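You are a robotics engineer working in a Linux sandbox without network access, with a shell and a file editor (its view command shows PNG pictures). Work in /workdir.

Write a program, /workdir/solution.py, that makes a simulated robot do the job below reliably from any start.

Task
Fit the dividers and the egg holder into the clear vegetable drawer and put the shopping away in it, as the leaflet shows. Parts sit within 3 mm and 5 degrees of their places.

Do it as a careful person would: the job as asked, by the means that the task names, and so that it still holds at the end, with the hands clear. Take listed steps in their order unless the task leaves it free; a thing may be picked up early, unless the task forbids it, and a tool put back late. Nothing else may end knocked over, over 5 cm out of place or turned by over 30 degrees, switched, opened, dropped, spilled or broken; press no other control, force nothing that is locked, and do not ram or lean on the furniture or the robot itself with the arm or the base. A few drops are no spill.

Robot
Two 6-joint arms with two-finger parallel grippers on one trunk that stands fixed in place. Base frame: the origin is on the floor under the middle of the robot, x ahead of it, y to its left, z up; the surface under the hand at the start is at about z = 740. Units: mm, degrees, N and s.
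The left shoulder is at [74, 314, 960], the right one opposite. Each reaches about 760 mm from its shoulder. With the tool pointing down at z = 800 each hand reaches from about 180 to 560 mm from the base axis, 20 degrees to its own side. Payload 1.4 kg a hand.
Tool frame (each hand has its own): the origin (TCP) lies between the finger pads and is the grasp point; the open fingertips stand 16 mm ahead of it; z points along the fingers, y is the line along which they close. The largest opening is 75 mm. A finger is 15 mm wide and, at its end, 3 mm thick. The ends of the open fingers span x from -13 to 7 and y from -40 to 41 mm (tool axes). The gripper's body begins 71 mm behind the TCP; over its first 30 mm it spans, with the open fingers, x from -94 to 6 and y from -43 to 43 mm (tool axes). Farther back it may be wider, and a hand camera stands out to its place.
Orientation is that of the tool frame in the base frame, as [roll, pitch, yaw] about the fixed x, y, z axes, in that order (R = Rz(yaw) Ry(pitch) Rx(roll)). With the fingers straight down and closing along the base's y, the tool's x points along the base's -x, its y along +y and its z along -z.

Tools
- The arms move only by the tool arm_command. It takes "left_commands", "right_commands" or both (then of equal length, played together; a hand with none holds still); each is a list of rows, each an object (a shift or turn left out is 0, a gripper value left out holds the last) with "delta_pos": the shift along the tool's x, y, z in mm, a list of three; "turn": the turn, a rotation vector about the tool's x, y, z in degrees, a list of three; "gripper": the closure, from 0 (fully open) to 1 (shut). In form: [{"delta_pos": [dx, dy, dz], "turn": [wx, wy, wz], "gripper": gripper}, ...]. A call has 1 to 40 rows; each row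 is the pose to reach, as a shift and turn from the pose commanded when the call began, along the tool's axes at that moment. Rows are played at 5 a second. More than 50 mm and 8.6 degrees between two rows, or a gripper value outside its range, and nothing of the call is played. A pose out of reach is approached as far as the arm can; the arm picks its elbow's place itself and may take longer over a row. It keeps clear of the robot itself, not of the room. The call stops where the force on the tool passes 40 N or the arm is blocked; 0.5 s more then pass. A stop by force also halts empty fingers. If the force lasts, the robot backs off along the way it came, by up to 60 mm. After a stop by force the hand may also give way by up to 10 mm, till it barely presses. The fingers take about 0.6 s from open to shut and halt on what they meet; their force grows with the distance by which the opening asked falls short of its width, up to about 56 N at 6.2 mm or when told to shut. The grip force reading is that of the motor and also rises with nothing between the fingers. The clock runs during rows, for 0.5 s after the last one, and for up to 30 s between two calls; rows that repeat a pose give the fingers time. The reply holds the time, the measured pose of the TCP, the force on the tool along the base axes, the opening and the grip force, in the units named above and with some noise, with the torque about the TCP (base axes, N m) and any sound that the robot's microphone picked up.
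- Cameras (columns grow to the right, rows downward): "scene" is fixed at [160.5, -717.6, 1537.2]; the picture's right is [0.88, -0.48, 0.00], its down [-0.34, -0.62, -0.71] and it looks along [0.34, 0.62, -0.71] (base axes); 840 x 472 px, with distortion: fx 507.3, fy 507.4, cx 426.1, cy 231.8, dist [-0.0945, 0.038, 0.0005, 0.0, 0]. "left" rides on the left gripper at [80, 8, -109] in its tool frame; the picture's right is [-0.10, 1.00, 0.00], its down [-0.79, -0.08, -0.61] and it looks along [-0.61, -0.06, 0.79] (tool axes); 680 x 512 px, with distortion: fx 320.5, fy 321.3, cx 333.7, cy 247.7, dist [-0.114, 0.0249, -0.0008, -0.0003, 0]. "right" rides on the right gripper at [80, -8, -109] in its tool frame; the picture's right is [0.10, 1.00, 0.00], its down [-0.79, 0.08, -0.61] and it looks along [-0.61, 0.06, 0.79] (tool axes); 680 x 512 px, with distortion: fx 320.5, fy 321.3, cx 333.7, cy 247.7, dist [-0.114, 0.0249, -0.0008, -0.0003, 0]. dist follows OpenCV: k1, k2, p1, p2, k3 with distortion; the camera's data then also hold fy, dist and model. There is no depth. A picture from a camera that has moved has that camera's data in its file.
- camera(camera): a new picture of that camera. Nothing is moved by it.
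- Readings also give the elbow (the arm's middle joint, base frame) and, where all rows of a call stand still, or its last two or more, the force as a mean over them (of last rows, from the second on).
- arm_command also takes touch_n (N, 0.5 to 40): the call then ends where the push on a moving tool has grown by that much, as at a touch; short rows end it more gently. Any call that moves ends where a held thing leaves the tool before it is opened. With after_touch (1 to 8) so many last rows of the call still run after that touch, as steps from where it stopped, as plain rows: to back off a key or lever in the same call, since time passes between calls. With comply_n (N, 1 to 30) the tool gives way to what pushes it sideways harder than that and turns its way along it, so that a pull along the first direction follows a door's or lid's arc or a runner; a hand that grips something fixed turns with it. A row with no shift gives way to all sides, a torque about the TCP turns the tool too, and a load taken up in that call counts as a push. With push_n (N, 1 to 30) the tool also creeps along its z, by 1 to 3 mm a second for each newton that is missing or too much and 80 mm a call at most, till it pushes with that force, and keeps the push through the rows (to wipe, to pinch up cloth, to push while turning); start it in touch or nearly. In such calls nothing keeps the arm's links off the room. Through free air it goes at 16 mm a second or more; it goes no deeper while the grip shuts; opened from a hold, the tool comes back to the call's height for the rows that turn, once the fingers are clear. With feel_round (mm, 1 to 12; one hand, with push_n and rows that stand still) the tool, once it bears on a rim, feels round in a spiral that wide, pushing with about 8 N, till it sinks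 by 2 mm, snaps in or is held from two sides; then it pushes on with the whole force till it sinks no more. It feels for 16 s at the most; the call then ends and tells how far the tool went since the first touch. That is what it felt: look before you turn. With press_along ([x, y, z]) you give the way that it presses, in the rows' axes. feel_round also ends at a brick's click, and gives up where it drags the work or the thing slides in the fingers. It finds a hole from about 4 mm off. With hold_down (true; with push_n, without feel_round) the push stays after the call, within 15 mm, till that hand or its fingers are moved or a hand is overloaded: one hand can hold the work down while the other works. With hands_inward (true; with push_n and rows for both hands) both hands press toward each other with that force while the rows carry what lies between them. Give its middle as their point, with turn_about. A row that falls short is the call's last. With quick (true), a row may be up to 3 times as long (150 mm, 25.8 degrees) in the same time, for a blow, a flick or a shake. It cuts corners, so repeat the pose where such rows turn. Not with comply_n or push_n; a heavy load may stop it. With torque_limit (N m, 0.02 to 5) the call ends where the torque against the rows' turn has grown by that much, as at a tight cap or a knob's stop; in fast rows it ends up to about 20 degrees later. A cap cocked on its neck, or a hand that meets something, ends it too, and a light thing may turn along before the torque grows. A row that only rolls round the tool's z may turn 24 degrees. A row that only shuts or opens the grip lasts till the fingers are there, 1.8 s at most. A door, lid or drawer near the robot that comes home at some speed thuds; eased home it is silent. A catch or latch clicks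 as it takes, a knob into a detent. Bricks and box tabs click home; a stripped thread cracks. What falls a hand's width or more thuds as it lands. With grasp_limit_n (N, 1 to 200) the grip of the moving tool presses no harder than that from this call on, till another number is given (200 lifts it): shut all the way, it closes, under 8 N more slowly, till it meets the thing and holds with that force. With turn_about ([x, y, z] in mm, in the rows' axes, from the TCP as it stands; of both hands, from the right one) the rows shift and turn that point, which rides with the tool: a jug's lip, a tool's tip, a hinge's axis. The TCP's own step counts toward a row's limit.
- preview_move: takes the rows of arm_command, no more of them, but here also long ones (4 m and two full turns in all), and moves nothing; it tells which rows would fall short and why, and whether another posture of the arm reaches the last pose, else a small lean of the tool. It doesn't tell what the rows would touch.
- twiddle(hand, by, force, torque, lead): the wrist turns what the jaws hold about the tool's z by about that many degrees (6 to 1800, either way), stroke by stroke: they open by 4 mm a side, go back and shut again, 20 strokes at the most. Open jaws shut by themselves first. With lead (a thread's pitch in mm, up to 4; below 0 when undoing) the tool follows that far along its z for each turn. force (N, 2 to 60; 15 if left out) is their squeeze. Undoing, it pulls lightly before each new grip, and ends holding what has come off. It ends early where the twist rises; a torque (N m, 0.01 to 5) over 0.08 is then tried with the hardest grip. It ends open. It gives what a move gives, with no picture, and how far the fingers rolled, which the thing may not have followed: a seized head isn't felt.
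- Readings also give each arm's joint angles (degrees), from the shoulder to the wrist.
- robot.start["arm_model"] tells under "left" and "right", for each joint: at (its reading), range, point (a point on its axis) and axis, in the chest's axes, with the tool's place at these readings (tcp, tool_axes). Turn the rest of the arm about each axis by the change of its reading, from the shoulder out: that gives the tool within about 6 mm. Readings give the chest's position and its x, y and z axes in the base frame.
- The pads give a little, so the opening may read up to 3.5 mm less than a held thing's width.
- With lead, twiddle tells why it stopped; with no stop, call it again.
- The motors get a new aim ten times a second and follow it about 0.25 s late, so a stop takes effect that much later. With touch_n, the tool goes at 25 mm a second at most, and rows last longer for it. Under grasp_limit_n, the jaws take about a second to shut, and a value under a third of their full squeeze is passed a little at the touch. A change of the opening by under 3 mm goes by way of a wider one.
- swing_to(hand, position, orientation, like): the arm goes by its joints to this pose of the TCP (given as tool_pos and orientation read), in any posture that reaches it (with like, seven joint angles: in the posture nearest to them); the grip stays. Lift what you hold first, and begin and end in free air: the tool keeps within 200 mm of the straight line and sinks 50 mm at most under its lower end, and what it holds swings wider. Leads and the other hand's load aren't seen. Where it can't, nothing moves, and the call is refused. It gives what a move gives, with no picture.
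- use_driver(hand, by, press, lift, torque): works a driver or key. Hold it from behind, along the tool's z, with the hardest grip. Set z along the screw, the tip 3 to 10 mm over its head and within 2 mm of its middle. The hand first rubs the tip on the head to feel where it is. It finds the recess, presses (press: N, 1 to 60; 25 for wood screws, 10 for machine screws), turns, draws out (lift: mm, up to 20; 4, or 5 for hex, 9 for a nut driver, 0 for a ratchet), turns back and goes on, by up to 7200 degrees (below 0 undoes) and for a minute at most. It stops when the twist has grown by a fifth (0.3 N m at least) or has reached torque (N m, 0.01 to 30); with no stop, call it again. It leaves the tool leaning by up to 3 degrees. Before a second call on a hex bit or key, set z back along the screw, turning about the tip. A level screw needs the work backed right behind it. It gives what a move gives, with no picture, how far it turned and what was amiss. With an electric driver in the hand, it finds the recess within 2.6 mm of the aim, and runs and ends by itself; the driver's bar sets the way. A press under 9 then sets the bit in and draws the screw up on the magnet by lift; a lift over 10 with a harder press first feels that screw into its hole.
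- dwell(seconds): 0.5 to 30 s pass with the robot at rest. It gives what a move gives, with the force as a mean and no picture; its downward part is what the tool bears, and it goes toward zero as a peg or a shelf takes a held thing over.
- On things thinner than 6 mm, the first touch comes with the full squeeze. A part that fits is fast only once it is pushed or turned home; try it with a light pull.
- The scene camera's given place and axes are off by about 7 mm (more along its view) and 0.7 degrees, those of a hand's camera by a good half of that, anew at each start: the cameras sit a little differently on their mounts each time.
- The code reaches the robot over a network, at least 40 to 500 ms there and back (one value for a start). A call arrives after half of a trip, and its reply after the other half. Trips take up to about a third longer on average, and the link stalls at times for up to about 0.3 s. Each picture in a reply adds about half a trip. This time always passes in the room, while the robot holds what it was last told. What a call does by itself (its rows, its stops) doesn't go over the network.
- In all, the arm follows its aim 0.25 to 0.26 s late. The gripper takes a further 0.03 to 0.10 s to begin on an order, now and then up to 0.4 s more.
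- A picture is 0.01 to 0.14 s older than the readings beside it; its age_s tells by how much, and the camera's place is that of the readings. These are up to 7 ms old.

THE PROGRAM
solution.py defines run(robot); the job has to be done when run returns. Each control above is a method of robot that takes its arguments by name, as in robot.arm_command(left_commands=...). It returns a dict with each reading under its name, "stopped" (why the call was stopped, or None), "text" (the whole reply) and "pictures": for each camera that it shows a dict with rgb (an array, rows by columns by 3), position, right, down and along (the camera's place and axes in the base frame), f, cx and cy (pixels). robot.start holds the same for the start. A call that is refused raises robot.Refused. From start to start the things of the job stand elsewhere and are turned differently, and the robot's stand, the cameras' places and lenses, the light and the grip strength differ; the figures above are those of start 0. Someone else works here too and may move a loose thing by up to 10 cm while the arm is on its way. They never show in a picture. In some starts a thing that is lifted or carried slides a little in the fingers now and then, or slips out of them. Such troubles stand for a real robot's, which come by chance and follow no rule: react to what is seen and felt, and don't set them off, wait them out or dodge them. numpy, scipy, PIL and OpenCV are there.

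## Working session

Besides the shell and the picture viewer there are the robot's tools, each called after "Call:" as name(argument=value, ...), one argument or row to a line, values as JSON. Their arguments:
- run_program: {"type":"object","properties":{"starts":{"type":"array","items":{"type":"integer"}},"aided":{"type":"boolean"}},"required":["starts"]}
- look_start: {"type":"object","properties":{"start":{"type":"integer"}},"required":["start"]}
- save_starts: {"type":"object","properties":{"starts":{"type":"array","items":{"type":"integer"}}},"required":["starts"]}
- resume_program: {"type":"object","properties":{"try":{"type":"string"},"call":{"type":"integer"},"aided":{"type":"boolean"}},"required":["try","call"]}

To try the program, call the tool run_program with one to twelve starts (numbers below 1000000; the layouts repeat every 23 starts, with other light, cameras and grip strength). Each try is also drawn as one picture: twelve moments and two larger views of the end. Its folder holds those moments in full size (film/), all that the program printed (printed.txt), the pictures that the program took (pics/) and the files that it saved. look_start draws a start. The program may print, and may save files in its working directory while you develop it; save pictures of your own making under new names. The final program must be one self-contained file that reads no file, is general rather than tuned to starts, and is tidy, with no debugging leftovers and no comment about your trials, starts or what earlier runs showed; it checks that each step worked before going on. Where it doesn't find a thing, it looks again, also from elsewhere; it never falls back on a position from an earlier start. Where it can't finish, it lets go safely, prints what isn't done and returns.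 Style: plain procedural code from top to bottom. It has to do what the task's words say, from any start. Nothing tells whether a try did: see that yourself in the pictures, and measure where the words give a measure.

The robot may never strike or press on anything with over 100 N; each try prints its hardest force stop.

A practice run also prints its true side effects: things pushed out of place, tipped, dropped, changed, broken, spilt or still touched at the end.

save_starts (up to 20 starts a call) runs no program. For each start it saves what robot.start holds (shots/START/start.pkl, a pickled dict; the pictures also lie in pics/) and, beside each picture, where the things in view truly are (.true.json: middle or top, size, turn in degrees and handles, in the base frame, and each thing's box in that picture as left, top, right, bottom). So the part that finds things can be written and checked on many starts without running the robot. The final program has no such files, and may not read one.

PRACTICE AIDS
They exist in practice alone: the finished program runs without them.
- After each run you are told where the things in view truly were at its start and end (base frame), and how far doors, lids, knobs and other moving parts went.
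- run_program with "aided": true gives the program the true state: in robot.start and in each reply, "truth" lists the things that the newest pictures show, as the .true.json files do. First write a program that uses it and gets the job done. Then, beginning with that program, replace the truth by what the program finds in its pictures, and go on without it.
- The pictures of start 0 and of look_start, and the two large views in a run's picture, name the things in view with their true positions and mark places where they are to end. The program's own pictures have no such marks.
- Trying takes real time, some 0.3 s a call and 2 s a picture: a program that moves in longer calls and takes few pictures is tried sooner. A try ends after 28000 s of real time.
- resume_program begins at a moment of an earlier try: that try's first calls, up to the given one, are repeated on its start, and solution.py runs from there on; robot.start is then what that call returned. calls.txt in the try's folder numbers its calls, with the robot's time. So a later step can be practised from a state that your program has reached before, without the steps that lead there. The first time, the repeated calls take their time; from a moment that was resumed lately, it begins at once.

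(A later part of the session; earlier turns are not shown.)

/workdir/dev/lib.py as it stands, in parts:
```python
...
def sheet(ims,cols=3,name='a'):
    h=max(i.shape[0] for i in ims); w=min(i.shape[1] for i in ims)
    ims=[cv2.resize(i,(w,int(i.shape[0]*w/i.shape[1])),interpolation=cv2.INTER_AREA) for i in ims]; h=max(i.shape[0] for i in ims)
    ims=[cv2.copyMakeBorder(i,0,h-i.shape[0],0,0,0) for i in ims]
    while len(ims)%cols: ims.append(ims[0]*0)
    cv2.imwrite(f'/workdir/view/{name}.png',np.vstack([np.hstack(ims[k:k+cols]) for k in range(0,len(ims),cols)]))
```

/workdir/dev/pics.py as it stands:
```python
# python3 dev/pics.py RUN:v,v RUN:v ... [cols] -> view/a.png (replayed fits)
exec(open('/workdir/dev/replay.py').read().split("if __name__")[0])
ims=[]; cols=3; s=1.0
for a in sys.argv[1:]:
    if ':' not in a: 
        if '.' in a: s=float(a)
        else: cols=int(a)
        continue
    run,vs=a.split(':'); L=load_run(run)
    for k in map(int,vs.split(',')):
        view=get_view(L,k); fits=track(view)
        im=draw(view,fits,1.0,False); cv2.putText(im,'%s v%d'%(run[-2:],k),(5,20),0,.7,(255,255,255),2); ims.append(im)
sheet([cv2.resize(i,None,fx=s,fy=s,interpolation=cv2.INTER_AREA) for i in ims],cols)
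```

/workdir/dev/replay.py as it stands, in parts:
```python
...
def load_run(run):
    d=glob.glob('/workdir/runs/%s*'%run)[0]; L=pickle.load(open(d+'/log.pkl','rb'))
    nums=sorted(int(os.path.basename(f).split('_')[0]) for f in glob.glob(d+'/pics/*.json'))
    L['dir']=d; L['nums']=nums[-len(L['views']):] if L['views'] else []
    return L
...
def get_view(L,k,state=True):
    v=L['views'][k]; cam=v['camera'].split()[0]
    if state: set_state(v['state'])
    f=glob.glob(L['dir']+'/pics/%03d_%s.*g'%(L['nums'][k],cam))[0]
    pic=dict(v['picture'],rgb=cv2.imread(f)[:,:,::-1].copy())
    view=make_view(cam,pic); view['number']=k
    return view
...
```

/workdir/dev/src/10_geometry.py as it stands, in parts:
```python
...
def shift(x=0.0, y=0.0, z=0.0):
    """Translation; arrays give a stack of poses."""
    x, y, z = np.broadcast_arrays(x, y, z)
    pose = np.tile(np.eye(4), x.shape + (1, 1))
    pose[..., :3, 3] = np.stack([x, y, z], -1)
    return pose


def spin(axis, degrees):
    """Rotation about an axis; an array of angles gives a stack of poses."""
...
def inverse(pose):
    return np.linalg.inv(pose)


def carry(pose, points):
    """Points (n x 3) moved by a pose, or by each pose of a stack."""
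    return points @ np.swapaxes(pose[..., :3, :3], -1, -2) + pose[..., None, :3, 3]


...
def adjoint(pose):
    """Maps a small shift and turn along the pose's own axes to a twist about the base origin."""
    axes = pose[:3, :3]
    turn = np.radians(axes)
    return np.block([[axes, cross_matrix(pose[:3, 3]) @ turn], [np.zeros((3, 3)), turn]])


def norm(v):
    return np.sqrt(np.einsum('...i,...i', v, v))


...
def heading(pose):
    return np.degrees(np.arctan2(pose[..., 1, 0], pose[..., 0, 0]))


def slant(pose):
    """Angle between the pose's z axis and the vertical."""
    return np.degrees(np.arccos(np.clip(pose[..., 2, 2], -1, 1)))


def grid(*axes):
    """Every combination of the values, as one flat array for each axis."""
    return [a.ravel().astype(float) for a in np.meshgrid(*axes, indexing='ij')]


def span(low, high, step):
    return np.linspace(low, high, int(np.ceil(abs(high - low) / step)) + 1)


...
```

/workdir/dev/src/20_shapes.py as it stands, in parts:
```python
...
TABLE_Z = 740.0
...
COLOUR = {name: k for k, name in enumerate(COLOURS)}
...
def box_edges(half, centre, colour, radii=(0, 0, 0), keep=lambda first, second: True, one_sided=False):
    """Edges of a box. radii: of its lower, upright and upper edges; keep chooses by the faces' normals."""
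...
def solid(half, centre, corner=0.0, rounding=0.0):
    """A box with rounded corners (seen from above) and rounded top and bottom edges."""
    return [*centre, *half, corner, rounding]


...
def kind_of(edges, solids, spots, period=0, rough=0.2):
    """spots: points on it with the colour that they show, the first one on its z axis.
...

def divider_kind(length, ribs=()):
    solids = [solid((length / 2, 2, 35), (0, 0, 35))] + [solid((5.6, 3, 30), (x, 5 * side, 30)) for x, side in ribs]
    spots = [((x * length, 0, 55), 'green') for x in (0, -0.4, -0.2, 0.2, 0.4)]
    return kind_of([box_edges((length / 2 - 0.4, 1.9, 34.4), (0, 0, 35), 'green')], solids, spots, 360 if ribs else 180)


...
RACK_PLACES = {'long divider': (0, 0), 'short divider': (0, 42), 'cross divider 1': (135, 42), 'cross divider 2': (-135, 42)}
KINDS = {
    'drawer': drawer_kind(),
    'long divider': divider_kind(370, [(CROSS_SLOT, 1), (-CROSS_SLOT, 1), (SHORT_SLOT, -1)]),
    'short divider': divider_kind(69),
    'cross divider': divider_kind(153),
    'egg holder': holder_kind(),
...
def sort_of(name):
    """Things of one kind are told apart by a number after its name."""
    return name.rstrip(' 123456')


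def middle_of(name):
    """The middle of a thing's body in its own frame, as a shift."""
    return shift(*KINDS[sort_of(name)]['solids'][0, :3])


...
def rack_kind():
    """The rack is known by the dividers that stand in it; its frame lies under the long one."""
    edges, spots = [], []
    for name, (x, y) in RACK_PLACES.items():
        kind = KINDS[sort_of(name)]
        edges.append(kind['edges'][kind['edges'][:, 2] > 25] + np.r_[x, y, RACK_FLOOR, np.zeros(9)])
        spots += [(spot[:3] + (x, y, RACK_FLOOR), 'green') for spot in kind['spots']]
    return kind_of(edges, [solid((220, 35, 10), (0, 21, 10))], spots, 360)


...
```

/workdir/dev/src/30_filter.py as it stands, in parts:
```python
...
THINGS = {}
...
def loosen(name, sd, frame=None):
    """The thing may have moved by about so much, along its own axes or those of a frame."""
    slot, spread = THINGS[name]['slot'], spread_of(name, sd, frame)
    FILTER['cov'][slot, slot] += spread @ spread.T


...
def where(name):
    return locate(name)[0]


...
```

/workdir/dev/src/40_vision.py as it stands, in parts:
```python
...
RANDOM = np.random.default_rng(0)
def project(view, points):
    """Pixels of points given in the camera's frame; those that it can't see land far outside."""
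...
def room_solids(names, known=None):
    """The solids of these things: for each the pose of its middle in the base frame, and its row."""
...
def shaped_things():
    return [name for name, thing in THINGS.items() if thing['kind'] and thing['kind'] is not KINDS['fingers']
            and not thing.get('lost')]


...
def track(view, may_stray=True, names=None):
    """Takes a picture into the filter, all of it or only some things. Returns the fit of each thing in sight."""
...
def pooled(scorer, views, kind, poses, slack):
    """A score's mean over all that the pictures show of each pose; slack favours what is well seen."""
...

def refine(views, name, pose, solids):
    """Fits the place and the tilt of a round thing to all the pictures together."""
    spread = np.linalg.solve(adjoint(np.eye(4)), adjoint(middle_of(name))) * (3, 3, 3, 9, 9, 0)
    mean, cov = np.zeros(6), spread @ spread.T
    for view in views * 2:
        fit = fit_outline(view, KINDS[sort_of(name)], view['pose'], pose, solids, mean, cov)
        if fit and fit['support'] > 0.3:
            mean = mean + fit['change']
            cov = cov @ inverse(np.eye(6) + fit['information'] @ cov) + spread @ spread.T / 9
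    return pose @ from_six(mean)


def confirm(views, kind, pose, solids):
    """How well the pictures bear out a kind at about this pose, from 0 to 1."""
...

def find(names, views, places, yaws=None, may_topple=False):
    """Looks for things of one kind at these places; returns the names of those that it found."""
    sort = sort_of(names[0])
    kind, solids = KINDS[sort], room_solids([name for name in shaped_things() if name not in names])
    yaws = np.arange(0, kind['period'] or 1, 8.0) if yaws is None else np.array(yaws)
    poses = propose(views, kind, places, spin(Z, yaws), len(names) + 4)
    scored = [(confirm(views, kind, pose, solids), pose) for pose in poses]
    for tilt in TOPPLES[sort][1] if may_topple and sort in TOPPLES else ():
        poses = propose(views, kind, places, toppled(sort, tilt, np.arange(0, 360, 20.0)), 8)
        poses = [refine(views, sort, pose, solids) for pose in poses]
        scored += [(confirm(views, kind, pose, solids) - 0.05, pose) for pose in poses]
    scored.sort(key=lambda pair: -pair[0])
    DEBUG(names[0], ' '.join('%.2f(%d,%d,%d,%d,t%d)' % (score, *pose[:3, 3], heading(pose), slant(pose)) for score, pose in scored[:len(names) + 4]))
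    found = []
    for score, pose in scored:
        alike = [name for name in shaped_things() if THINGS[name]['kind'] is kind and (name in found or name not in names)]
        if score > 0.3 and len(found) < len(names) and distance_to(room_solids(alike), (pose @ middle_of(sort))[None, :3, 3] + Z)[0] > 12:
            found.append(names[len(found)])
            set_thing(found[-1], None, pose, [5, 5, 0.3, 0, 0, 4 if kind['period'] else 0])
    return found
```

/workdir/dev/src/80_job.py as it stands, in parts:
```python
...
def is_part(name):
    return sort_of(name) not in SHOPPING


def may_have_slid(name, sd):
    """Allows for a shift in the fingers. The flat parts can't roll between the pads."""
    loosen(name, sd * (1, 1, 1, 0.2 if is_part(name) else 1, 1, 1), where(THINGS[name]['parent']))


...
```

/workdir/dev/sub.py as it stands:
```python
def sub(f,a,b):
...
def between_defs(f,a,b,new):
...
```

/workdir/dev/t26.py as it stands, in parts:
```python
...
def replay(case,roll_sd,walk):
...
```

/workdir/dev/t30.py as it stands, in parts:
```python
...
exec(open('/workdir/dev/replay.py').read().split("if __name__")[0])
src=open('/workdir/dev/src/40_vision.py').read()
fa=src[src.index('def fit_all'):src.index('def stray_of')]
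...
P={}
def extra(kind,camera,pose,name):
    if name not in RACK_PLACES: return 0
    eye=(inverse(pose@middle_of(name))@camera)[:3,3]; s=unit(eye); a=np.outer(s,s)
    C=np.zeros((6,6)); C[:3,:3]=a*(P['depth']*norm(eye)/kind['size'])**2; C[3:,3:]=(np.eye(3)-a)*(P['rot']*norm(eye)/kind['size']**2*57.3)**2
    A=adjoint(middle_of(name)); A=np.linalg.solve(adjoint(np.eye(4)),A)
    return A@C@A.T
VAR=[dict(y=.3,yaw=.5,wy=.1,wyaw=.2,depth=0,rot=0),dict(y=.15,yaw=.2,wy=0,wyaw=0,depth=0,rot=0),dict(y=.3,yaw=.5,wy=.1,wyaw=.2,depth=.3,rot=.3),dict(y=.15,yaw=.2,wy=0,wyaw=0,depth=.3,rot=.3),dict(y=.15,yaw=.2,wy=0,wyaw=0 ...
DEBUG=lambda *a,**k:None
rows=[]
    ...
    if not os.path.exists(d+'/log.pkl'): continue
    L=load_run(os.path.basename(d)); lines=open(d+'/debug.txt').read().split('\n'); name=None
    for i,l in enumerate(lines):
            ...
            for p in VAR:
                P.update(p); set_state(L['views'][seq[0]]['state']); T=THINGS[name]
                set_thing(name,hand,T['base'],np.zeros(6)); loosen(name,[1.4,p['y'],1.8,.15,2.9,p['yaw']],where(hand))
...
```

```bash
cd /workdir && cat dev/x_base.py; ls dev/x_*; cat dev/build.py; sed -n 1,171p dev/src/10_geometry.py | grep -nE "^def |^[A-Z_]+ =" ; cat dev/lib.py | head -50
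```

```text
def x_state(run,k):
    import glob
    L=_pickle.load(open(glob.glob('/workdir/runs/%s*/log.pkl'%run)[0],'rb')); s=L['views'][k]['state']
    THINGS.clear(); ARMS.clear()
    FILTER.update(table=Delaunay(s['table']) if s.get('table') is not None and s['table'].shape[1]==2 else None,mean=s['mean'].copy(),cov=s['cov'].astype(float))
    for h,a in s['arms'].items(): ARMS[h]=a
    for n,t in s['things'].items(): THINGS[n]=dict(t,kind=KINDS['fingers'] if 'fingers' in n else KINDS.get(sort_of(n)))
dev/x_base.py
dev/x_far.py
dev/x_fric.py
dev/x_pinch.py
dev/x_sweep.py
import glob,sys,re
parts=[open(f).read().rstrip('\n')+'\n' for f in sorted(glob.glob('/workdir/dev/src/*.py'))]
src='\n\n'.join(parts)
if 'final' in sys.argv:
    src=src.replace(",\n                DEBUG=(edges, outward, at, normal, scale, offset, close[best], rate))",")")
    src=''.join(l for l in src.splitlines(True) if 'DEBUG' not in l)
else:
    src+='\n\n'+open('/workdir/dev/debug.py').read()
    for f in sys.argv[1:]: src+='\n\n'+open(f).read()
open('/workdir/solution.py','w').write(src); compile(src,'solution.py','exec'); print(len(src.splitlines()),'lines')
17:def shift(x=0.0, y=0.0, z=0.0):
25:def spin(axis, degrees):
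34:def cross_matrix(v):
38:def inverse(pose):
42:def carry(pose, points):
47:def moved(pose, offset):
53:def from_six(six):
60:def to_six(pose):
65:def adjoint(pose):
72:def norm(v):
76:def unit(v):
80:def heading(pose):
84:def slant(pose):
89:def grid(*axes):
94:def span(low, high, step):
100:SIDE = {'left': 1, 'right': -1}
101:OTHER = {'left': 'right', 'right': 'left'}
102:JOINT_LOW = np.array([-148, -88, 2, -88, 2, -118.0])
103:JOINT_HIGH = np.array([173, 118, 175, 88, 178, 118.0])
104:SHOULDER = {hand: np.array([60.0, 300 * side, 960]) for hand, side in SIDE.items()}
106:ELBOW_BEND = np.degrees(np.arctan2(60, 245))
107:DOWN = spin(Y, 180.0)
108:FLANGE = shift(-44, 0, -166.3) @ DOWN
109:FULL_OPEN = 75.0
112:def pointing(azimuth, tilt, roll=0.0):
117:def arm_links(hand, q):
129:def forward(hand, q):
133:def backward(hand, tool):
153:def joint_room(q):
159:def gravity_torque(hand, q, load):
import glob,pickle,sys,time,os
sys.path.insert(0,'/workdir/dev')
__OFFLINE__=1
for f in sorted(glob.glob('/workdir/dev/src/*.py')): exec(compile(open(f).read(),f,'exec'))
exec(open('/workdir/dev/debug.py').read())
np.set_printoptions(suppress=True,precision=2,linewidth=200)
from truth import truth
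def true_things(i):
    out={};n={}
    for t in truth(i%23):
        nm={'vegetable drawer':'drawer','brown egg':'egg'}.get(t['name'],t['name']); c=t['centre']
        if nm not in KINDS: continue
        yaw=t['yaw']+{'drawer':90,'egg holder':90}.get(nm,180 if 'divider' in nm else 0)
        T=shift(c[0],c[1],t['foot_top_z'][0])@spin(Z,float(yaw))
        if nm=='drawer': T=T@shift(6,0,0)
        if nm in('egg','mandarin','cross divider'): n[nm]=n.get(nm,0)+1; nm+=' %d'%n[nm]
        out[nm]=T
    return out
def set_arms(e):
    for h in SIDE:
        c=e['cmd'][h]; T=shift(*c[0]); T[:3,:3]=c[1]; ARMS[h]['aim']=T; take_reading(h,read_pose(e['state'],h)); ARMS[h]['opening']=e['state'][h+'_grip_width']
def draw(view,fits,s=1.0,mask=True):
    im=(255*(view['picture']['rgb'][:,:,::-1]/255.)**.7).astype(np.uint8)
    if mask: im[view['masked']]=(im[view['masked']]*.7+[40,0,0]).astype(np.uint8)
    im=cv2.resize(im,None,fx=s,fy=s,interpolation=cv2.INTER_CUBIC); txt=[]
    for n,f in fits.items():
        edges,outward,at,normal,scale,offset,close,rate=f['DEBUG']
        P=at+normal*(rate@f['change'])[:,None]
        for p,c in zip(P,close.max(1)):
            cv2.circle(im,tuple((((p+.5)*s-.5)*8).astype(int).tolist()),int(7),(0,255,0) if c>.3 else (0,0,255),-1,16,3)
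        txt.append(('%s %.2f'%(n[:9],f['support']),P.mean(0)*s,f.get('good',1)))
    flip=view['camera']!='scene camera'
    if flip: im=np.ascontiguousarray(im[::-1,::-1])
    for t,p,g in txt:
        if flip: p=np.array(im.shape[1::-1])-p
        cv2.putText(im,t,(int(p[0])-30,int(p[1])),0,.4,(0,255,255) if g else (255,0,255),1,16)
    return im
def sheet(ims,cols=3,name='a'):
    h=max(i.shape[0] for i in ims); w=min(i.shape[1] for i in ims)
    ims=[cv2.resize(i,(w,int(i.shape[0]*w/i.shape[1])),interpolation=cv2.INTER_AREA) for i in ims]; h=max(i.shape[0] for i in ims)
    ims=[cv2.copyMakeBorder(i,0,h-i.shape[0],0,0,0) for i in ims]
    while len(ims)%cols: ims.append(ims[0]*0)
    cv2.imwrite(f'/workdir/view/{name}.png',np.vstack([np.hstack(ims[k:k+cols]) for k in range(0,len(ims),cols)]))
```

```bash
cd /workdir && python3 dev/pics.py 026_start106:38,39,40,41 2 0.8
```

```text
(no output)
```

View /workdir/view/a.png

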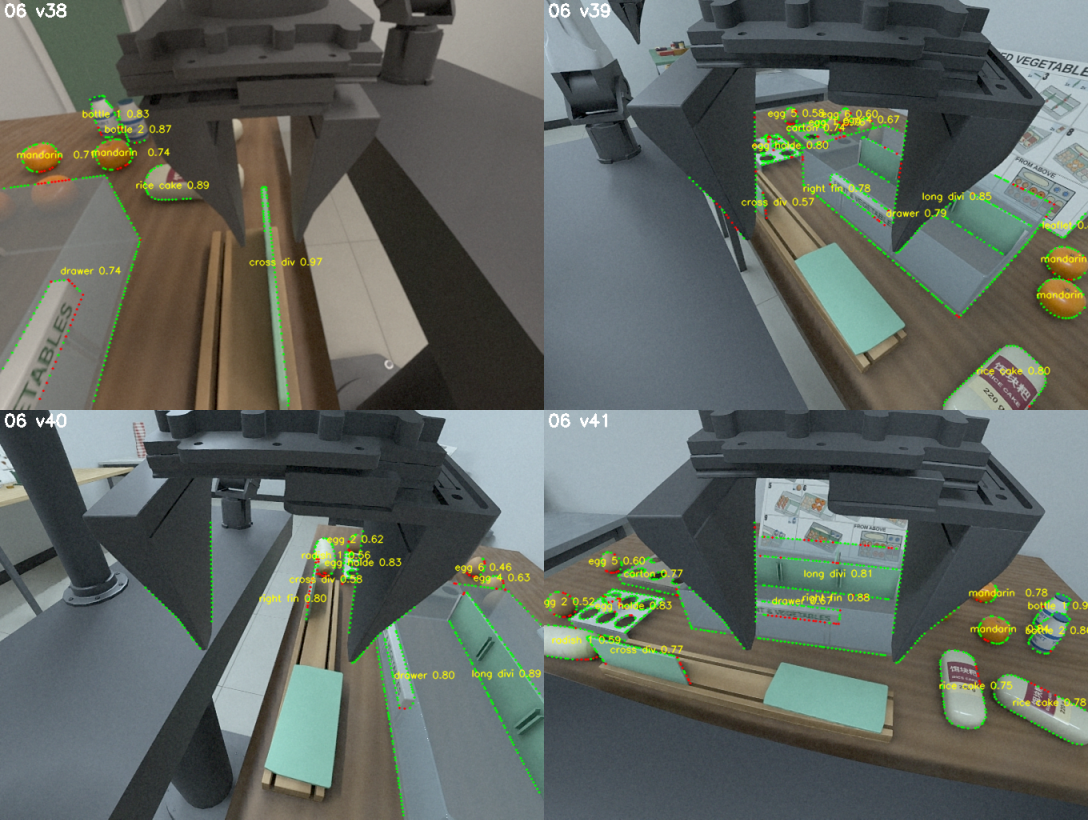

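```bash
cd /workdir && cat > /tmp/z.py <<'EOF'
exec(open('/workdir/dev/replay.py').read().split("if __name__")[0])
L=load_run('026_start106'); ims=[]
for k,(x0,y0,x1,y1) in ((39,(290,280,480,480)),(40,(290,290,480,490)),(41,(260,270,450,470))):
    v=get_view(L,k); im=v['picture']['rgb'][::-1,::-1,::-1][y0:y1,x0:x1]
    ims.append(cv2.resize(np.ascontiguousarray(im),None,fx=2.6,fy=2.6,interpolation=cv2.INTER_CUBIC))
sheet(ims,3)
print([x for x in L['views'][41]['truth'] if 'cross' in x['name']])
EOF
python3 /tmp/z.py; cat dev/x_far.py; grep -n "" runs/026_start106/calls.txt | sed -n '125,140p' | cut -c1-140
```

```text
[{'name': 'cross divider', 'centre': [247.0, 201.0, 780.0], 'size': [153.0, 4.0, 70.0], 'yaw': -89.0, 'tilt': 0, 'foot_top_z': [745.0, 815.0]}, {'name': 'cross divider', 'centre': [276.0, -62.0, 764.0], 'size': [153.0, 4.0, 70.0], 'yaw': -92.0, 'tilt': 90, 'foot_top_z': [762.0, 766.0]}]
def do_job(robot):
    survey(robot)
    name=max(all_named('mandarin'),key=distance_of)
    for m in all_named('mandarin'):
        if m!=name and distance_of(m)>500: inspect(robot,m)
    work_on(robot,[name],lambda n:distance_of(n)>690,choose_nearer)
    print('RESULT r %.0f'%distance_of(name),[(m,THINGS[m]['moves']) for m in THINGS if THINGS[m].get('moves')])
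def not_done(slack=0): return []
125:125 214.1 s arm_command
126:126 215.6 s arm_command
127:127 216.6 s arm_command
128:128 216.7 s camera
129:129 218.6 s arm_command
130:130 218.7 s camera
131:131 220.4 s arm_command
132:132 222.2 s arm_command
133:133 223.2 s arm_command
134:134 224.2 s arm_command
135:135 226.8 s arm_command
136:136 227.7 s swing_to
137:137 233.1 s arm_command
138:138 234.7 s arm_command
139:139 239.6 s arm_command
140:140 240.6 s arm_command
```

View /workdir/view/a.png

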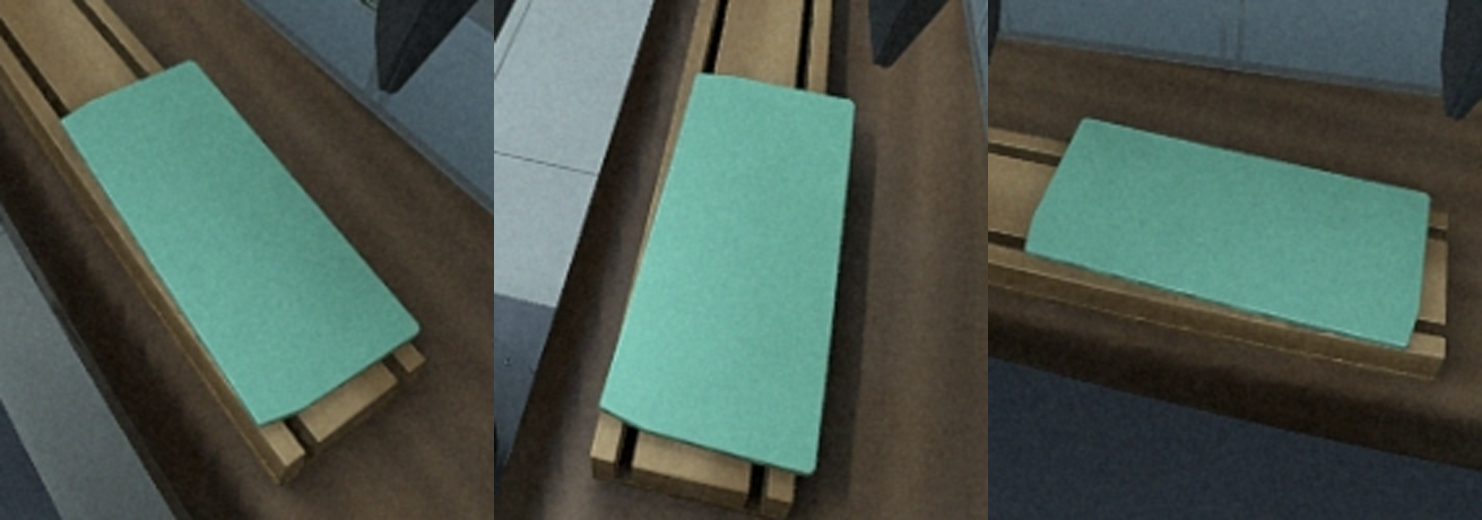

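```bash
cd /workdir && cat > /tmp/z.py <<'EOF'
exec(open('/workdir/dev/replay.py').read().split("if __name__")[0])
ims=[]
for run in ('026_start109','026_start110'):
    L=load_run(run); lines=open(L['dir']+'/debug.txt').read().split('\n'); done=set()
    for i,l in enumerate(lines):
        if l.startswith('>>'): name=l[3:].split(' to ')[0]
        if 'stage 88' in l and sort_of(name) not in done:
            done.add(sort_of(name)); k=[int(re.match(r'  v(\d+)',x).group(1)) for x in lines[i-4:i] if re.match(r'  v\d+',x)][-1]
            v=get_view(L,k); track(v); P=inverse(v['pose'])@where(name); half=THINGS[name]['kind']['solids'][0,3]
            side=np.sign(inverse(P)[1,3]); S=6
            for end in (-1,1):
                x,z=np.meshgrid(np.arange(-25,10,1/S),np.arange(76,-6,-1/S)); pts=np.stack([end*(half+x),0*x+2*side,z],-1)
                at=project(v,carry(P,pts.reshape(-1,3))).reshape(*x.shape,2).astype(np.float32)
                im=cv2.remap((255*(v['picture']['rgb'][:,:,::-1]/255.)**.7).astype(np.uint8),at[...,0],at[...,1],cv2.INTER_CUBIC)
                for zz in range(0,71,10):
                    for xx in (-10,-5,0): cv2.circle(im,(int((xx+25)*S),int((76-zz)*S)),1,(0,0,255),-1)
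                cv2.putText(im,name[:5],(5,20),0,.6,(255,255,255),1); ims.append(im)
sheet(ims,6)
EOF
python3 /tmp/z.py > /dev/null
```

```text
(no output)
```

View /workdir/view/a.png

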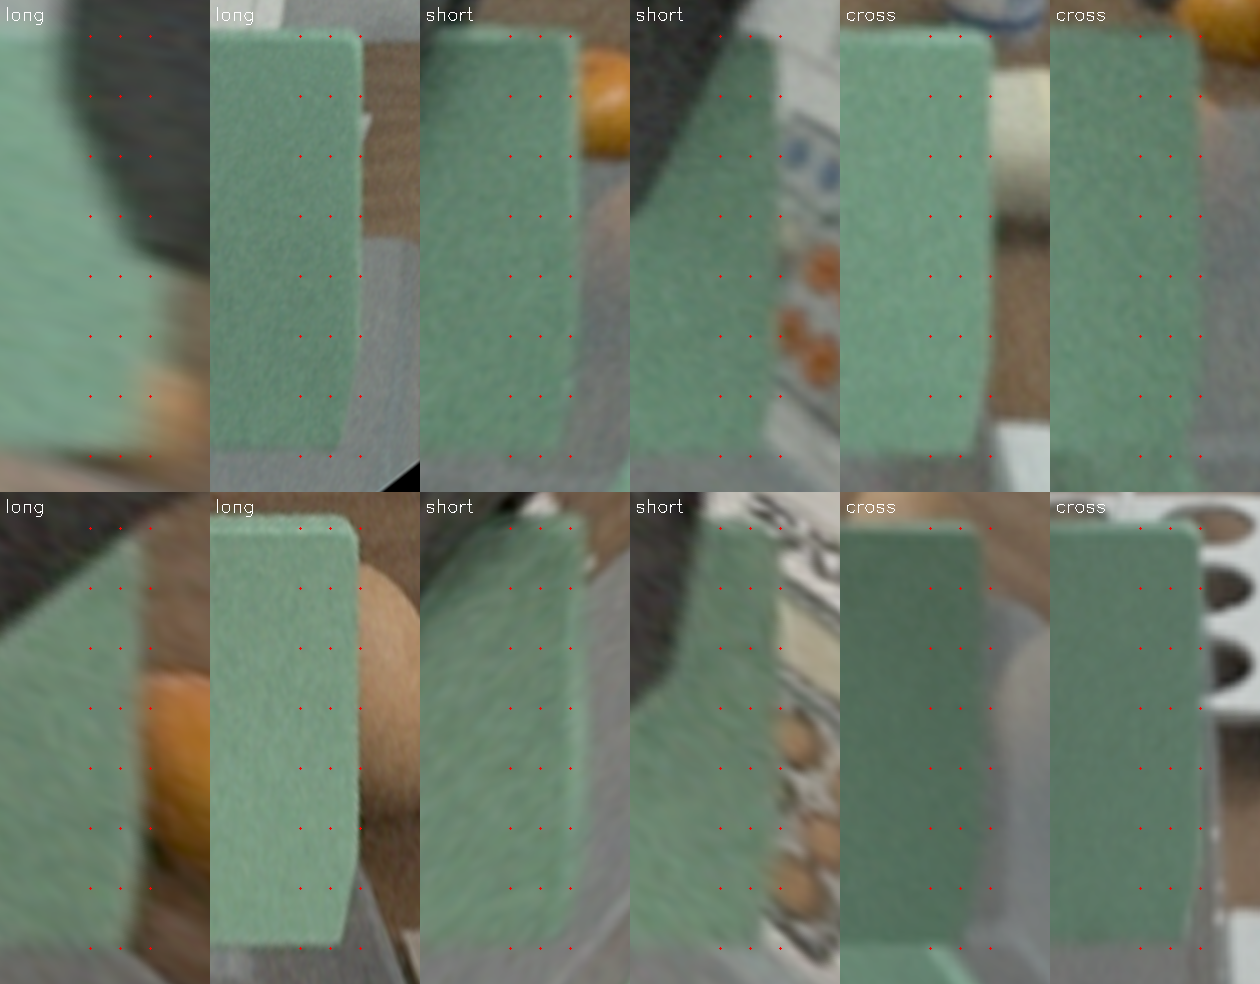

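```bash
cd /workdir && python3 - <<'EOF'
exec(open('/workdir/dev/sub.py').read())
sub('20_shapes','''def divider_kind(length, ribs=()):
''','''def divider_kind(length, ribs=()):
    """A plate whose ends draw in toward its lower edge."""
    edges = box_edges((length / 2 - 0.4, 1.9, 34.4), (0, 0, 35), 'green')
    edges[:, 0] *= 1 - np.interp(edges[:, 2], [0, 17], [6 / length, 0])
''')
sub('20_shapes',"kind_of([box_edges((length / 2 - 0.4, 1.9, 34.4), (0, 0, 35), 'green')], solids","kind_of([edges], solids")
s=open('/workdir/dev/t30.py').read()
a=s.index('VAR=['); b=s.index('\n',a)
s=s[:a]+"""B=dict(y=.15,yaw=.2,wy=0,wyaw=0,h=0,l=0)
VAR=[dict(B,y=.3,yaw=.5,wy=.1,wyaw=.2,depth=0,rot=0),dict(B,depth=0,rot=0),dict(B,depth=.3,rot=.3),dict(B,depth=.3,rot=.3,h=.35,l=.2),dict(B,depth=0,rot=0,h=.35,l=.2)]
E0={k:KINDS[k]['edges'].copy() for k in KINDS if 'divider' in k}
def shape(p):
    for k,e in E0.items():
        e=e.copy(); e[:,2]=35+(e[:,2]-35)*(1+p['h']/34.4); e[:,0]*=1+p['l']/e[:,0].max(); KINDS[k]['edges']=e"""+s[b:]
s=s.replace("P.update(p);","P.update(p); shape(p);")
open('/workdir/dev/t30.py','w').write(s)
EOF
python3 dev/t30.py 023,025 > /tmp/a.txt 2>&1 & python3 dev/t30.py 026,020 > /tmp/b.txt 2>&1; wait; cat /tmp/a.txt /tmp/b.txt
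```

```text
l 16
   [0.3, 0.5, 0.1, 0.2, 0, 0, 0, 0] rms [1.   0.81 0.56 0.75] max [3.3 1.6 1.1 1.5]
   [0.15, 0.2, 0, 0, 0, 0, 0, 0] rms [0.98 0.82 0.56 0.75] max [3.3 1.7 1.1 1.5]
   [0.15, 0.2, 0, 0, 0, 0, 0.3, 0.3] rms [1.11 0.82 0.56 0.78] max [3.9 1.9 1.1 1.5]
   [0.15, 0.2, 0, 0, 0.35, 0.2, 0.3, 0.3] rms [1.54 0.76 0.58 0.98] max [4.7 1.6 1.2 1.8]
   [0.15, 0.2, 0, 0, 0.35, 0.2, 0, 0] rms [2.16 1.86 0.57 1.26] max [7.6 6.6 1.3 3.4]
s 14
   [0.3, 0.5, 0.1, 0.2, 0, 0, 0, 0] rms [1.12 0.9  0.46 0.76] max [2.  2.4 0.8 1.2]
   [0.15, 0.2, 0, 0, 0, 0, 0, 0] rms [1.18 0.83 0.43 0.7 ] max [2.1 1.9 0.7 1.3]
   [0.15, 0.2, 0, 0, 0, 0, 0.3, 0.3] rms [1.15 0.79 0.45 0.67] max [1.9 1.8 0.8 1.1]
   [0.15, 0.2, 0, 0, 0.35, 0.2, 0.3, 0.3] rms [1.14 0.74 0.45 0.66] max [1.8 1.6 0.8 1.4]
   [0.15, 0.2, 0, 0, 0.35, 0.2, 0, 0] rms [1.09 0.73 0.47 0.68] max [2.  1.6 0.8 1.5]
c 28
   [0.3, 0.5, 0.1, 0.2, 0, 0, 0, 0] rms [0.97 0.91 0.52 0.72] max [2.7 1.7 1.5 1.5]
   [0.15, 0.2, 0, 0, 0, 0, 0, 0] rms [0.91 0.89 0.39 0.66] max [2.6 1.8 0.9 1.4]
   [0.15, 0.2, 0, 0, 0, 0, 0.3, 0.3] rms [0.82 0.78 0.39 0.62] max [2.4 1.7 0.8 1.8]
   [0.15, 0.2, 0, 0, 0.35, 0.2, 0.3, 0.3] rms [0.74 0.7  0.38 0.49] max [1.9 1.5 0.8 0.9]
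   [0.15, 0.2, 0, 0, 0.35, 0.2, 0, 0] rms [0.69 0.75 0.39 0.54] max [1.9 1.4 0.9 1.2]
l 17
   [0.3, 0.5, 0.1, 0.2, 0, 0, 0, 0] rms [0.51 0.9  0.38 0.59] max [1.1 2.1 1.1 1.1]
   [0.15, 0.2, 0, 0, 0, 0, 0, 0] rms [0.51 0.95 0.5  0.54] max [1.2 2.  1.4 1.1]
   [0.15, 0.2, 0, 0, 0, 0, 0.3, 0.3] rms [0.54 0.94 0.51 0.56] max [1.2 2.2 1.4 1.1]
   [0.15, 0.2, 0, 0, 0.35, 0.2, 0.3, 0.3] rms [0.71 0.93 0.56 0.65] max [1.6 2.1 1.9 1.6]
   [0.15, 0.2, 0, 0, 0.35, 0.2, 0, 0] rms [0.72 0.91 0.56 0.64] max [1.6 1.9 1.8 1.6]
s 17
   [0.3, 0.5, 0.1, 0.2, 0, 0, 0, 0] rms [1.38 0.96 0.6  0.56] max [2.6 1.9 1.5 1.2]
   [0.15, 0.2, 0, 0, 0, 0, 0, 0] rms [1.39 1.01 0.45 0.43] max [2.6 1.9 1.3 1.2]
   [0.15, 0.2, 0, 0, 0, 0, 0.3, 0.3] rms [1.42 1.   0.47 0.49] max [2.8 2.  1.4 0.9]
   [0.15, 0.2, 0, 0, 0.35, 0.2, 0.3, 0.3] rms [1.42 0.96 0.47 0.5 ] max [2.9 2.  1.4 1.3]
   [0.15, 0.2, 0, 0, 0.35, 0.2, 0, 0] rms [1.3  0.92 0.46 0.45] max [2.5 1.6 1.3 1.2]
c 33
   [0.3, 0.5, 0.1, 0.2, 0, 0, 0, 0] rms [1.11 0.98 0.68 1.  ] max [2.  2.2 2.1 3.5]
   [0.15, 0.2, 0, 0, 0, 0, 0, 0] rms [1.08 0.92 0.51 0.91] max [1.9 1.7 1.  3.3]
   [0.15, 0.2, 0, 0, 0, 0, 0.3, 0.3] rms [1.06 0.89 0.52 0.72] max [2.  1.8 1.2 1.9]
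   [0.15, 0.2, 0, 0, 0.35, 0.2, 0.3, 0.3] rms [1.   0.84 0.51 0.64] max [2.1 1.6 1.1 1.3]
   [0.15, 0.2, 0, 0, 0.35, 0.2, 0, 0] rms [0.94 0.83 0.5  0.58] max [2.2 1.5 0.9 1.2]
```

```bash
cd /workdir && python3 - <<'EOF'
s=open('/workdir/dev/t30.py').read()
a=s.index('B=dict('); b=s.index('DEBUG=lambda')
s=s[:a]+"""B=dict(y=.15,yaw=.2,wy=0,wyaw=0,h=34.9,r=.9,depth=0,rot=0)
VAR=[B,dict(B,r=1.5),dict(B,h=34.6,r=0),dict(B,depth=.2,rot=.2),dict(B,depth=.2,rot=.2,h=34.6,r=0)]
def shape(p):
    for k,length in (('long divider',370),('short divider',69),('cross divider',153)):
        e=box_edges((length/2-35+p['h'],2,p['h']),(0,0,35),'green',(p['r'],)*3); e[:,0]*=1-np.interp(e[:,2],[0,17],[6/length,0]); KINDS[k]['edges']=e
"""+s[b:]
s=s.replace("(P['depth']*norm(eye)/kind['size'])","(P['depth']*norm(eye)/35)")
open('/workdir/dev/t30.py','w').write(s)
EOF
(python3 dev/t30.py 023,025 > /tmp/a.txt 2>&1 & python3 dev/t30.py 026,020 > /tmp/b.txt 2>&1; wait; cat /tmp/a.txt /tmp/b.txt); cat dev/sub.py; sed -n 100,171p dev/src/10_geometry.py
```

```text
l 16
   [0.15, 0.2, 0, 0, 34.9, 0.9, 0, 0] rms [2.11 1.82 0.55 1.24] max [7.9 6.4 1.2 3.5]
   [0.15, 0.2, 0, 0, 34.9, 1.5, 0, 0] rms [1.04 0.93 0.54 0.89] max [3.5 2.3 1.1 1.8]
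   [0.15, 0.2, 0, 0, 34.6, 0, 0, 0] rms [1.16 0.94 0.6  0.88] max [3.  1.9 1.3 1.9]
   [0.15, 0.2, 0, 0, 34.9, 0.9, 0.2, 0.2] rms [1.72 1.08 0.58 1.07] max [6.1 3.5 1.2 2.7]
   [0.15, 0.2, 0, 0, 34.6, 0, 0.2, 0.2] rms [1.89 1.35 0.6  0.92] max [6.7 4.5 1.2 1.8]
s 14
   [0.15, 0.2, 0, 0, 34.9, 0.9, 0, 0] rms [1.16 0.94 0.41 0.72] max [2.1 2.5 0.7 1.4]
   [0.15, 0.2, 0, 0, 34.9, 1.5, 0, 0] rms [1.37 1.21 0.39 0.81] max [2.3 2.8 0.6 1.7]
   [0.15, 0.2, 0, 0, 34.6, 0, 0, 0] rms [1.13 0.81 0.44 0.68] max [2.1 2.  0.7 1.6]
   [0.15, 0.2, 0, 0, 34.9, 0.9, 0.2, 0.2] rms [1.13 0.79 0.45 0.7 ] max [1.9 1.9 0.8 1.1]
   [0.15, 0.2, 0, 0, 34.6, 0, 0.2, 0.2] rms [1.12 0.75 0.45 0.67] max [1.8 1.6 0.8 1.4]
c 28
   [0.15, 0.2, 0, 0, 34.9, 0.9, 0, 0] rms [0.81 0.79 0.42 0.57] max [2.3 1.7 1.  1.3]
   [0.15, 0.2, 0, 0, 34.9, 1.5, 0, 0] rms [0.99 0.89 0.45 0.67] max [3.1 2.  1.  1.5]
   [0.15, 0.2, 0, 0, 34.6, 0, 0, 0] rms [0.76 0.82 0.42 0.54] max [2.1 1.6 1.  1.3]
   [0.15, 0.2, 0, 0, 34.9, 0.9, 0.2, 0.2] rms [0.75 0.75 0.4  0.53] max [2.1 1.7 0.9 1.4]
   [0.15, 0.2, 0, 0, 34.6, 0, 0.2, 0.2] rms [0.75 0.76 0.39 0.49] max [1.9 1.7 0.9 1. ]
l 17
   [0.15, 0.2, 0, 0, 34.9, 0.9, 0, 0] rms [0.52 0.89 0.51 0.56] max [1.2 1.9 1.6 1.3]
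   [0.15, 0.2, 0, 0, 34.9, 1.5, 0, 0] rms [0.65 0.87 0.49 0.68] max [1.2 1.9 1.3 1.3]
   [0.15, 0.2, 0, 0, 34.6, 0, 0, 0] rms [0.6  1.01 0.56 0.55] max [1.5 2.1 1.8 1.5]
   [0.15, 0.2, 0, 0, 34.9, 0.9, 0.2, 0.2] rms [0.74 1.   0.49 0.71] max [1.7 2.8 1.5 1.3]
   [0.15, 0.2, 0, 0, 34.6, 0, 0.2, 0.2] rms [0.8  1.18 0.53 0.72] max [2.  3.  1.7 1.4]
s 17
   [0.15, 0.2, 0, 0, 34.9, 0.9, 0, 0] rms [1.38 0.99 0.45 0.39] max [2.6 1.7 1.2 1. ]
   [0.15, 0.2, 0, 0, 34.9, 1.5, 0, 0] rms [1.43 1.29 0.52 0.55] max [2.7 2.7 1.1 1.4]
   [0.15, 0.2, 0, 0, 34.6, 0, 0, 0] rms [1.34 0.98 0.45 0.46] max [2.5 1.8 1.3 1.3]
   [0.15, 0.2, 0, 0, 34.9, 0.9, 0.2, 0.2] rms [1.42 0.95 0.47 0.45] max [2.9 1.9 1.4 1. ]
   [0.15, 0.2, 0, 0, 34.6, 0, 0.2, 0.2] rms [1.4  0.99 0.47 0.47] max [2.9 2.  1.4 1.1]
c 33
   [0.15, 0.2, 0, 0, 34.9, 0.9, 0, 0] rms [1.01 0.96 0.5  0.86] max [1.8 2.4 0.9 3.5]
   [0.15, 0.2, 0, 0, 34.9, 1.5, 0, 0] rms [1.06 1.12 0.5  0.92] max [2.1 2.7 1.  3.3]
   [0.15, 0.2, 0, 0, 34.6, 0, 0, 0] rms [1.03 0.86 0.5  0.66] max [2.3 1.6 0.9 1.3]
   [0.15, 0.2, 0, 0, 34.9, 0.9, 0.2, 0.2] rms [1.02 0.94 0.51 0.64] max [2.1 2.4 1.1 1.4]
   [0.15, 0.2, 0, 0, 34.6, 0, 0.2, 0.2] rms [1.04 0.87 0.51 0.66] max [2.1 1.7 1.1 1.4]
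def sub(f,a,b):
    p='/workdir/dev/src/'+f.replace('.py','')+'.py'; s=open(p).read(); assert s.count(a)==1,(f,s.count(a),a); open(p,'w').write(s.replace(a,b))
def between_defs(f,a,b,new):
    p='/workdir/dev/src/'+f.replace('.py','')+'.py'; s=open(p).read(); i=s.index(a); j=s.index(b,i+1) if b else len(s); open(p,'w').write(s[:i]+new+s[j:])
SIDE = {'left': 1, 'right': -1}
OTHER = {'left': 'right', 'right': 'left'}
JOINT_LOW = np.array([-148, -88, 2, -88, 2, -118.0])
JOINT_HIGH = np.array([173, 118, 175, 88, 178, 118.0])
SHOULDER = {hand: np.array([60.0, 300 * side, 960]) for hand, side in SIDE.items()}
UPPER_ARM, FOREARM = 264.0, np.hypot(245, 60)
ELBOW_BEND = np.degrees(np.arctan2(60, 245))
DOWN = spin(Y, 180.0)
FLANGE = shift(-44, 0, -166.3) @ DOWN
FULL_OPEN = 75.0


def pointing(azimuth, tilt, roll=0.0):
    """Tool pointing down, rolled about itself, then tilted toward the azimuth."""
    return spin(Z, azimuth) @ spin(-Y, tilt) @ spin(Z, roll) @ DOWN


def arm_links(hand, q):
    """The frames of the six joints and of the tool, and each joint's axis in its own frame."""
    side = SIDE[hand]
    axes = [-side * Z, Y, Y, Y, side * X, side * Z]
    offsets = [SHOULDER[hand], (20, 0, 0), (0, 0, UPPER_ARM), (245, 0, 60), (0, 0, -74), (0, 0, 0)]
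    angles = q - np.array([0, 0, 90, 90, 90, 0])
    links = [np.eye(4)]
    for k in range(6):
        links.append(links[-1] @ shift(*offsets[k]) @ spin(axes[k], angles[..., k]))
    return links[1:] + [links[-1] @ FLANGE], axes


def forward(hand, q):
    return arm_links(hand, q)[0][-1]


def backward(hand, tool):
    """Joint angles, elbow up, for a tool pose or a stack of them; NaN where the arm is too short."""
    side = SIDE[hand]
    wrist = tool @ inverse(FLANGE)
    arm = wrist[..., :3, 3] - SHOULDER[hand]
    swing = np.degrees(np.arctan2(arm[..., 1], arm[..., 0]))
    turn = spin(Z, -swing) @ wrist
    pitch = np.arctan2(turn[..., 0, 2], turn[..., 2, 2])
    sideways = -np.arcsin(np.clip(turn[..., 1, 2], -1, 1))
    roll = np.arctan2(turn[..., 1, 0], turn[..., 1, 1])
    out = np.hypot(arm[..., 0], arm[..., 1]) - 20 + 74 * np.sin(pitch)
    up = arm[..., 2] + 74 * np.cos(pitch)
    cosine = (out ** 2 + up ** 2 - UPPER_ARM ** 2 - FOREARM ** 2) / (2 * UPPER_ARM * FOREARM)
    bend = np.arccos(np.where(abs(cosine) < 1, cosine, np.nan))
    lift = np.arctan2(out, up) - np.arctan2(FOREARM * np.sin(bend), UPPER_ARM + FOREARM * np.cos(bend))
    lift, elbow, pitch = np.degrees(lift), np.degrees(bend) + ELBOW_BEND, np.degrees(pitch)
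    return np.stack([-side * swing, lift, elbow, pitch - lift - elbow + 180,
                     90 + side * np.degrees(sideways), side * np.degrees(roll)], -1)


def joint_room(q):
    """Degrees left to the nearest joint limit or to the stretched elbow; negative out of reach."""
    room = np.minimum(q - JOINT_LOW, JOINT_HIGH - q).min(-1)
    return np.nan_to_num(np.minimum(room, (q[..., 2] - ELBOW_BEND - 6) / 2), nan=-99)


def gravity_torque(hand, q, load):
    """Rough torque (N m) that the arm's own weight and a load (kg) put on each joint."""
    links, axes = arm_links(hand, q)
    at = [link[..., :3, 3] for link in links]
    masses = [(1, 1.2, (at[1] + at[2]) / 2), (2, 1.0, (at[2] + at[3]) / 2), (3, 0.45, (at[3] + at[4]) / 2),
              (4, 0.4, at[4]), (5, 0.6, at[4] - 70 * links[5][..., :3, 2]), (5, load, at[6])]
    torque = []
    for k in range(6):
        lever = sum(mass * (centre - at[k]) for link, mass, centre in masses if link >= k)
        torque.append((np.cross(lever, -9.81e-3 * Z) * (links[k][..., :3, :3] @ axes[k])).sum(-1))
    return np.stack(torque, -1)
```

```bash
cd /workdir && cp -r dev/src dev/src_ctx9_a && python3 - <<'EOF'
exec(open('/workdir/dev/sub.py').read())
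sub('20_shapes',"(length / 2 - 0.4, 1.9, 34.4)","(length / 2 - 0.4, 2, 34.6)")
sub('20_shapes',"solid((220, 35, 10), (0, 21, 10))","solid((220, 35, 11), (0, 21, 11))")
sub('80_job','''    """Allows for a shift in the fingers. The flat parts can't roll between the pads."""
    loosen(name, sd * (1, 1, 1, 0.2 if is_part(name) else 1, 1, 1), where(THINGS[name]['parent']))''',
'''    """Allows for a shift in the fingers. The flat parts stay in the plane between the pads."""
    loosen(name, sd * ((1, 0.3, 1, 0.2, 1, 0.3) if is_part(name) else 1), where(THINGS[name]['parent']))''')

# vision
sub('40_vision','''def refine(views, name, pose, solids):
    """Fits the place and the tilt of a round thing to all the pictures together."""
    spread = np.linalg.solve(adjoint(np.eye(4)), adjoint(middle_of(name))) * (3, 3, 3, 9, 9, 0)
''','''def refine(views, name, pose, solids, turns):
    """Fits the place of a thing, and by about so much its turns about its own axes, to all the pictures together."""
    spread = np.linalg.solve(adjoint(np.eye(4)), adjoint(middle_of(name))) * (3, 3, 3, *turns)
''')
sub('40_vision','''def find(names, views, places, yaws=None, may_topple=False):''','''def without_dividers(view):
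    """The picture with the dividers masked that are known."""
    mask = view['masked'].astype(np.uint8)
    for name in set(RACK_PLACES) & set(shaped_things()):
        at = project(view, carry(inverse(view['pose']) @ where(name), THINGS[name]['kind']['edges'][:, :3]))
        if (at > -999).any():
            hull = cv2.convexHull(at[at[:, 0] > -999].astype(np.int32))
            cv2.polylines(cv2.fillConvexPoly(mask, hull, 1), [hull], True, 1, 7)
    return dict(view, masked=mask > 0)


def green_at(x, z):
    return dict(spots=np.c_[x, 0 * x, z, 0 * x + COLOUR['green']], size=x.max())


def fallen_plate(views, half):
    """The pose of its middle in which a plate of this half length best covers the green that is not accounted for."""
    views = [without_dividers(view) for view in views]
    along, up = grid(span(-1, 1, 0.25), span(-1, 1, 0.5))
    rim = np.maximum(abs(along), abs(up)) == 1
    inside, outside = green_at(along * (half - 5), up * 30), green_at(along[rim] * (half + 4), up[rim] * 39)
    points = np.stack(grid(span(200, 850, 8), span(-650, 650, 8), TABLE_Z + span(2, 90, 11)), -1)
    green = pooled(colour_score, views, green_at(np.zeros(1), np.zeros(1)), shift(*points.T), 0.5)
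    tries = np.c_[RANDOM.choice(points[np.argsort(-green)[:min(max((green > 0.7).sum(), 200), 2000)]], 8000),
                  RANDOM.uniform((0, -10, 20), (360, 10, 100), (8000, 3))]
    for scatter in 0.75 ** np.arange(10):
        poses = shift(*tries[:, :3].T) @ spin(Z, tries[:, 3]) @ spin(Y, tries[:, 4]) @ spin(X, tries[:, 5])
        best = np.argsort(pooled(colour_score, views, outside, poses, 5) - pooled(colour_score, views, inside, poses, 15))[:40]
        tries = np.vstack([tries[best], RANDOM.choice(tries[best], 1000) + scatter * RANDOM.normal(0, (6, 6, 6, 6, 5, 10), (1000, 6))])
    return poses[best[0]]


def fallen_divider(views, name, solids):
    """The poses in which a divider may have come to lie, with either edge as its top. Its length is
    taken to point about as it did before."""
    half = THINGS[name]['kind']['solids'][0, 3]
    poses = fallen_plate(views, half) @ spin(Y, np.arange(0, 360, 180.0 if half > 40 else 90.0))
    poses = poses[np.argmax(poses[:, :3, 0] @ where(name)[:3, 0])] @ spin(X, np.array([0, 180.0])) @ inverse(middle_of(name))
    return [refine(views, name, pose, solids, (5, 150 / half, 150 / half)) for pose in poses]


def find(names, views, places, yaws=None, may_topple=False):''')
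sub('40_vision','''        poses = [refine(views, sort, pose, solids) for pose in poses]
        scored += [(confirm(views, kind, pose, solids) - 0.05, pose) for pose in poses]
''','''        poses = [refine(views, sort, pose, solids, (9, 9, 0)) for pose in poses]
        scored += [(confirm(views, kind, pose, solids) - 0.05, pose) for pose in poses]
    if may_topple and names[0] in RACK_PLACES:
        scored += [(confirm(views, kind, pose, solids) - 0.15, pose) for pose in fallen_divider(views, names[0], solids)]
''')
EOF
cat > /tmp/z.py <<'EOF'
exec(open('/workdir/dev/replay.py').read().split("if __name__")[0])
L=load_run('026_start106'); name='cross divider 2'
for ks in ([39,40],[39,40,41],[39],[41]):
    views=[]
    for k in ks:
        v=get_view(L,k); track(v); views.append(v)
    t=time.time(); solids=room_solids(shaped_things())
    P=fallen_plate(views,76.5); print(P[:3,3],heading(P),slant(P),'%.1fs'%(time.time()-t))
    for P in fallen_divider(views,name,solids): print('  ',(P@middle_of(name))[:3,3],'%.1f %.1f'%(heading(P),slant(P)),'top',P[:3,2],'%.3f'%confirm(views,KINDS['cross divider'],P,solids))
EOF
python3 /tmp/z.py
```

```text
[272.78 -63.27 770.75] -93.20215797158885 92.96778381202729 0.2s
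   [274.48 -62.58 766.18] 87.0 90.5 top [ 1.   -0.05 -0.01] 0.910
   [274.42 -62.76 766.59] 87.0 89.7 top [-1.    0.05  0.01] 0.836
[273.61 -61.36 764.5 ] 87.36093849133344 83.93971582273227 0.3s
   [274.1  -61.34 765.15] 86.9 92.2 top [ 1.   -0.05 -0.04] 0.926
   [274.2  -61.14 765.45] 86.7 87.8 top [-1.    0.06  0.04] 0.842
[280.37 -59.61 752.72] 90.29938910341878 77.84468176951763 0.1s
   [262.26 -72.82 794.79] 85.0 103.7 top [ 0.97 -0.1  -0.24] 0.625
   [262.06 -72.09 794.59] 84.9 76.2 top [-0.97  0.11  0.24] 0.637
[263.3  -60.88 778.79] -97.23718130075075 96.52458987660222 0.1s
   [273.89 -61.22 767.38] 86.4 92.8 top [ 1.   -0.06 -0.05] 0.866
   [272.92 -60.78 767.26] 85.5 87.2 top [-1.    0.08  0.05] 0.802
```

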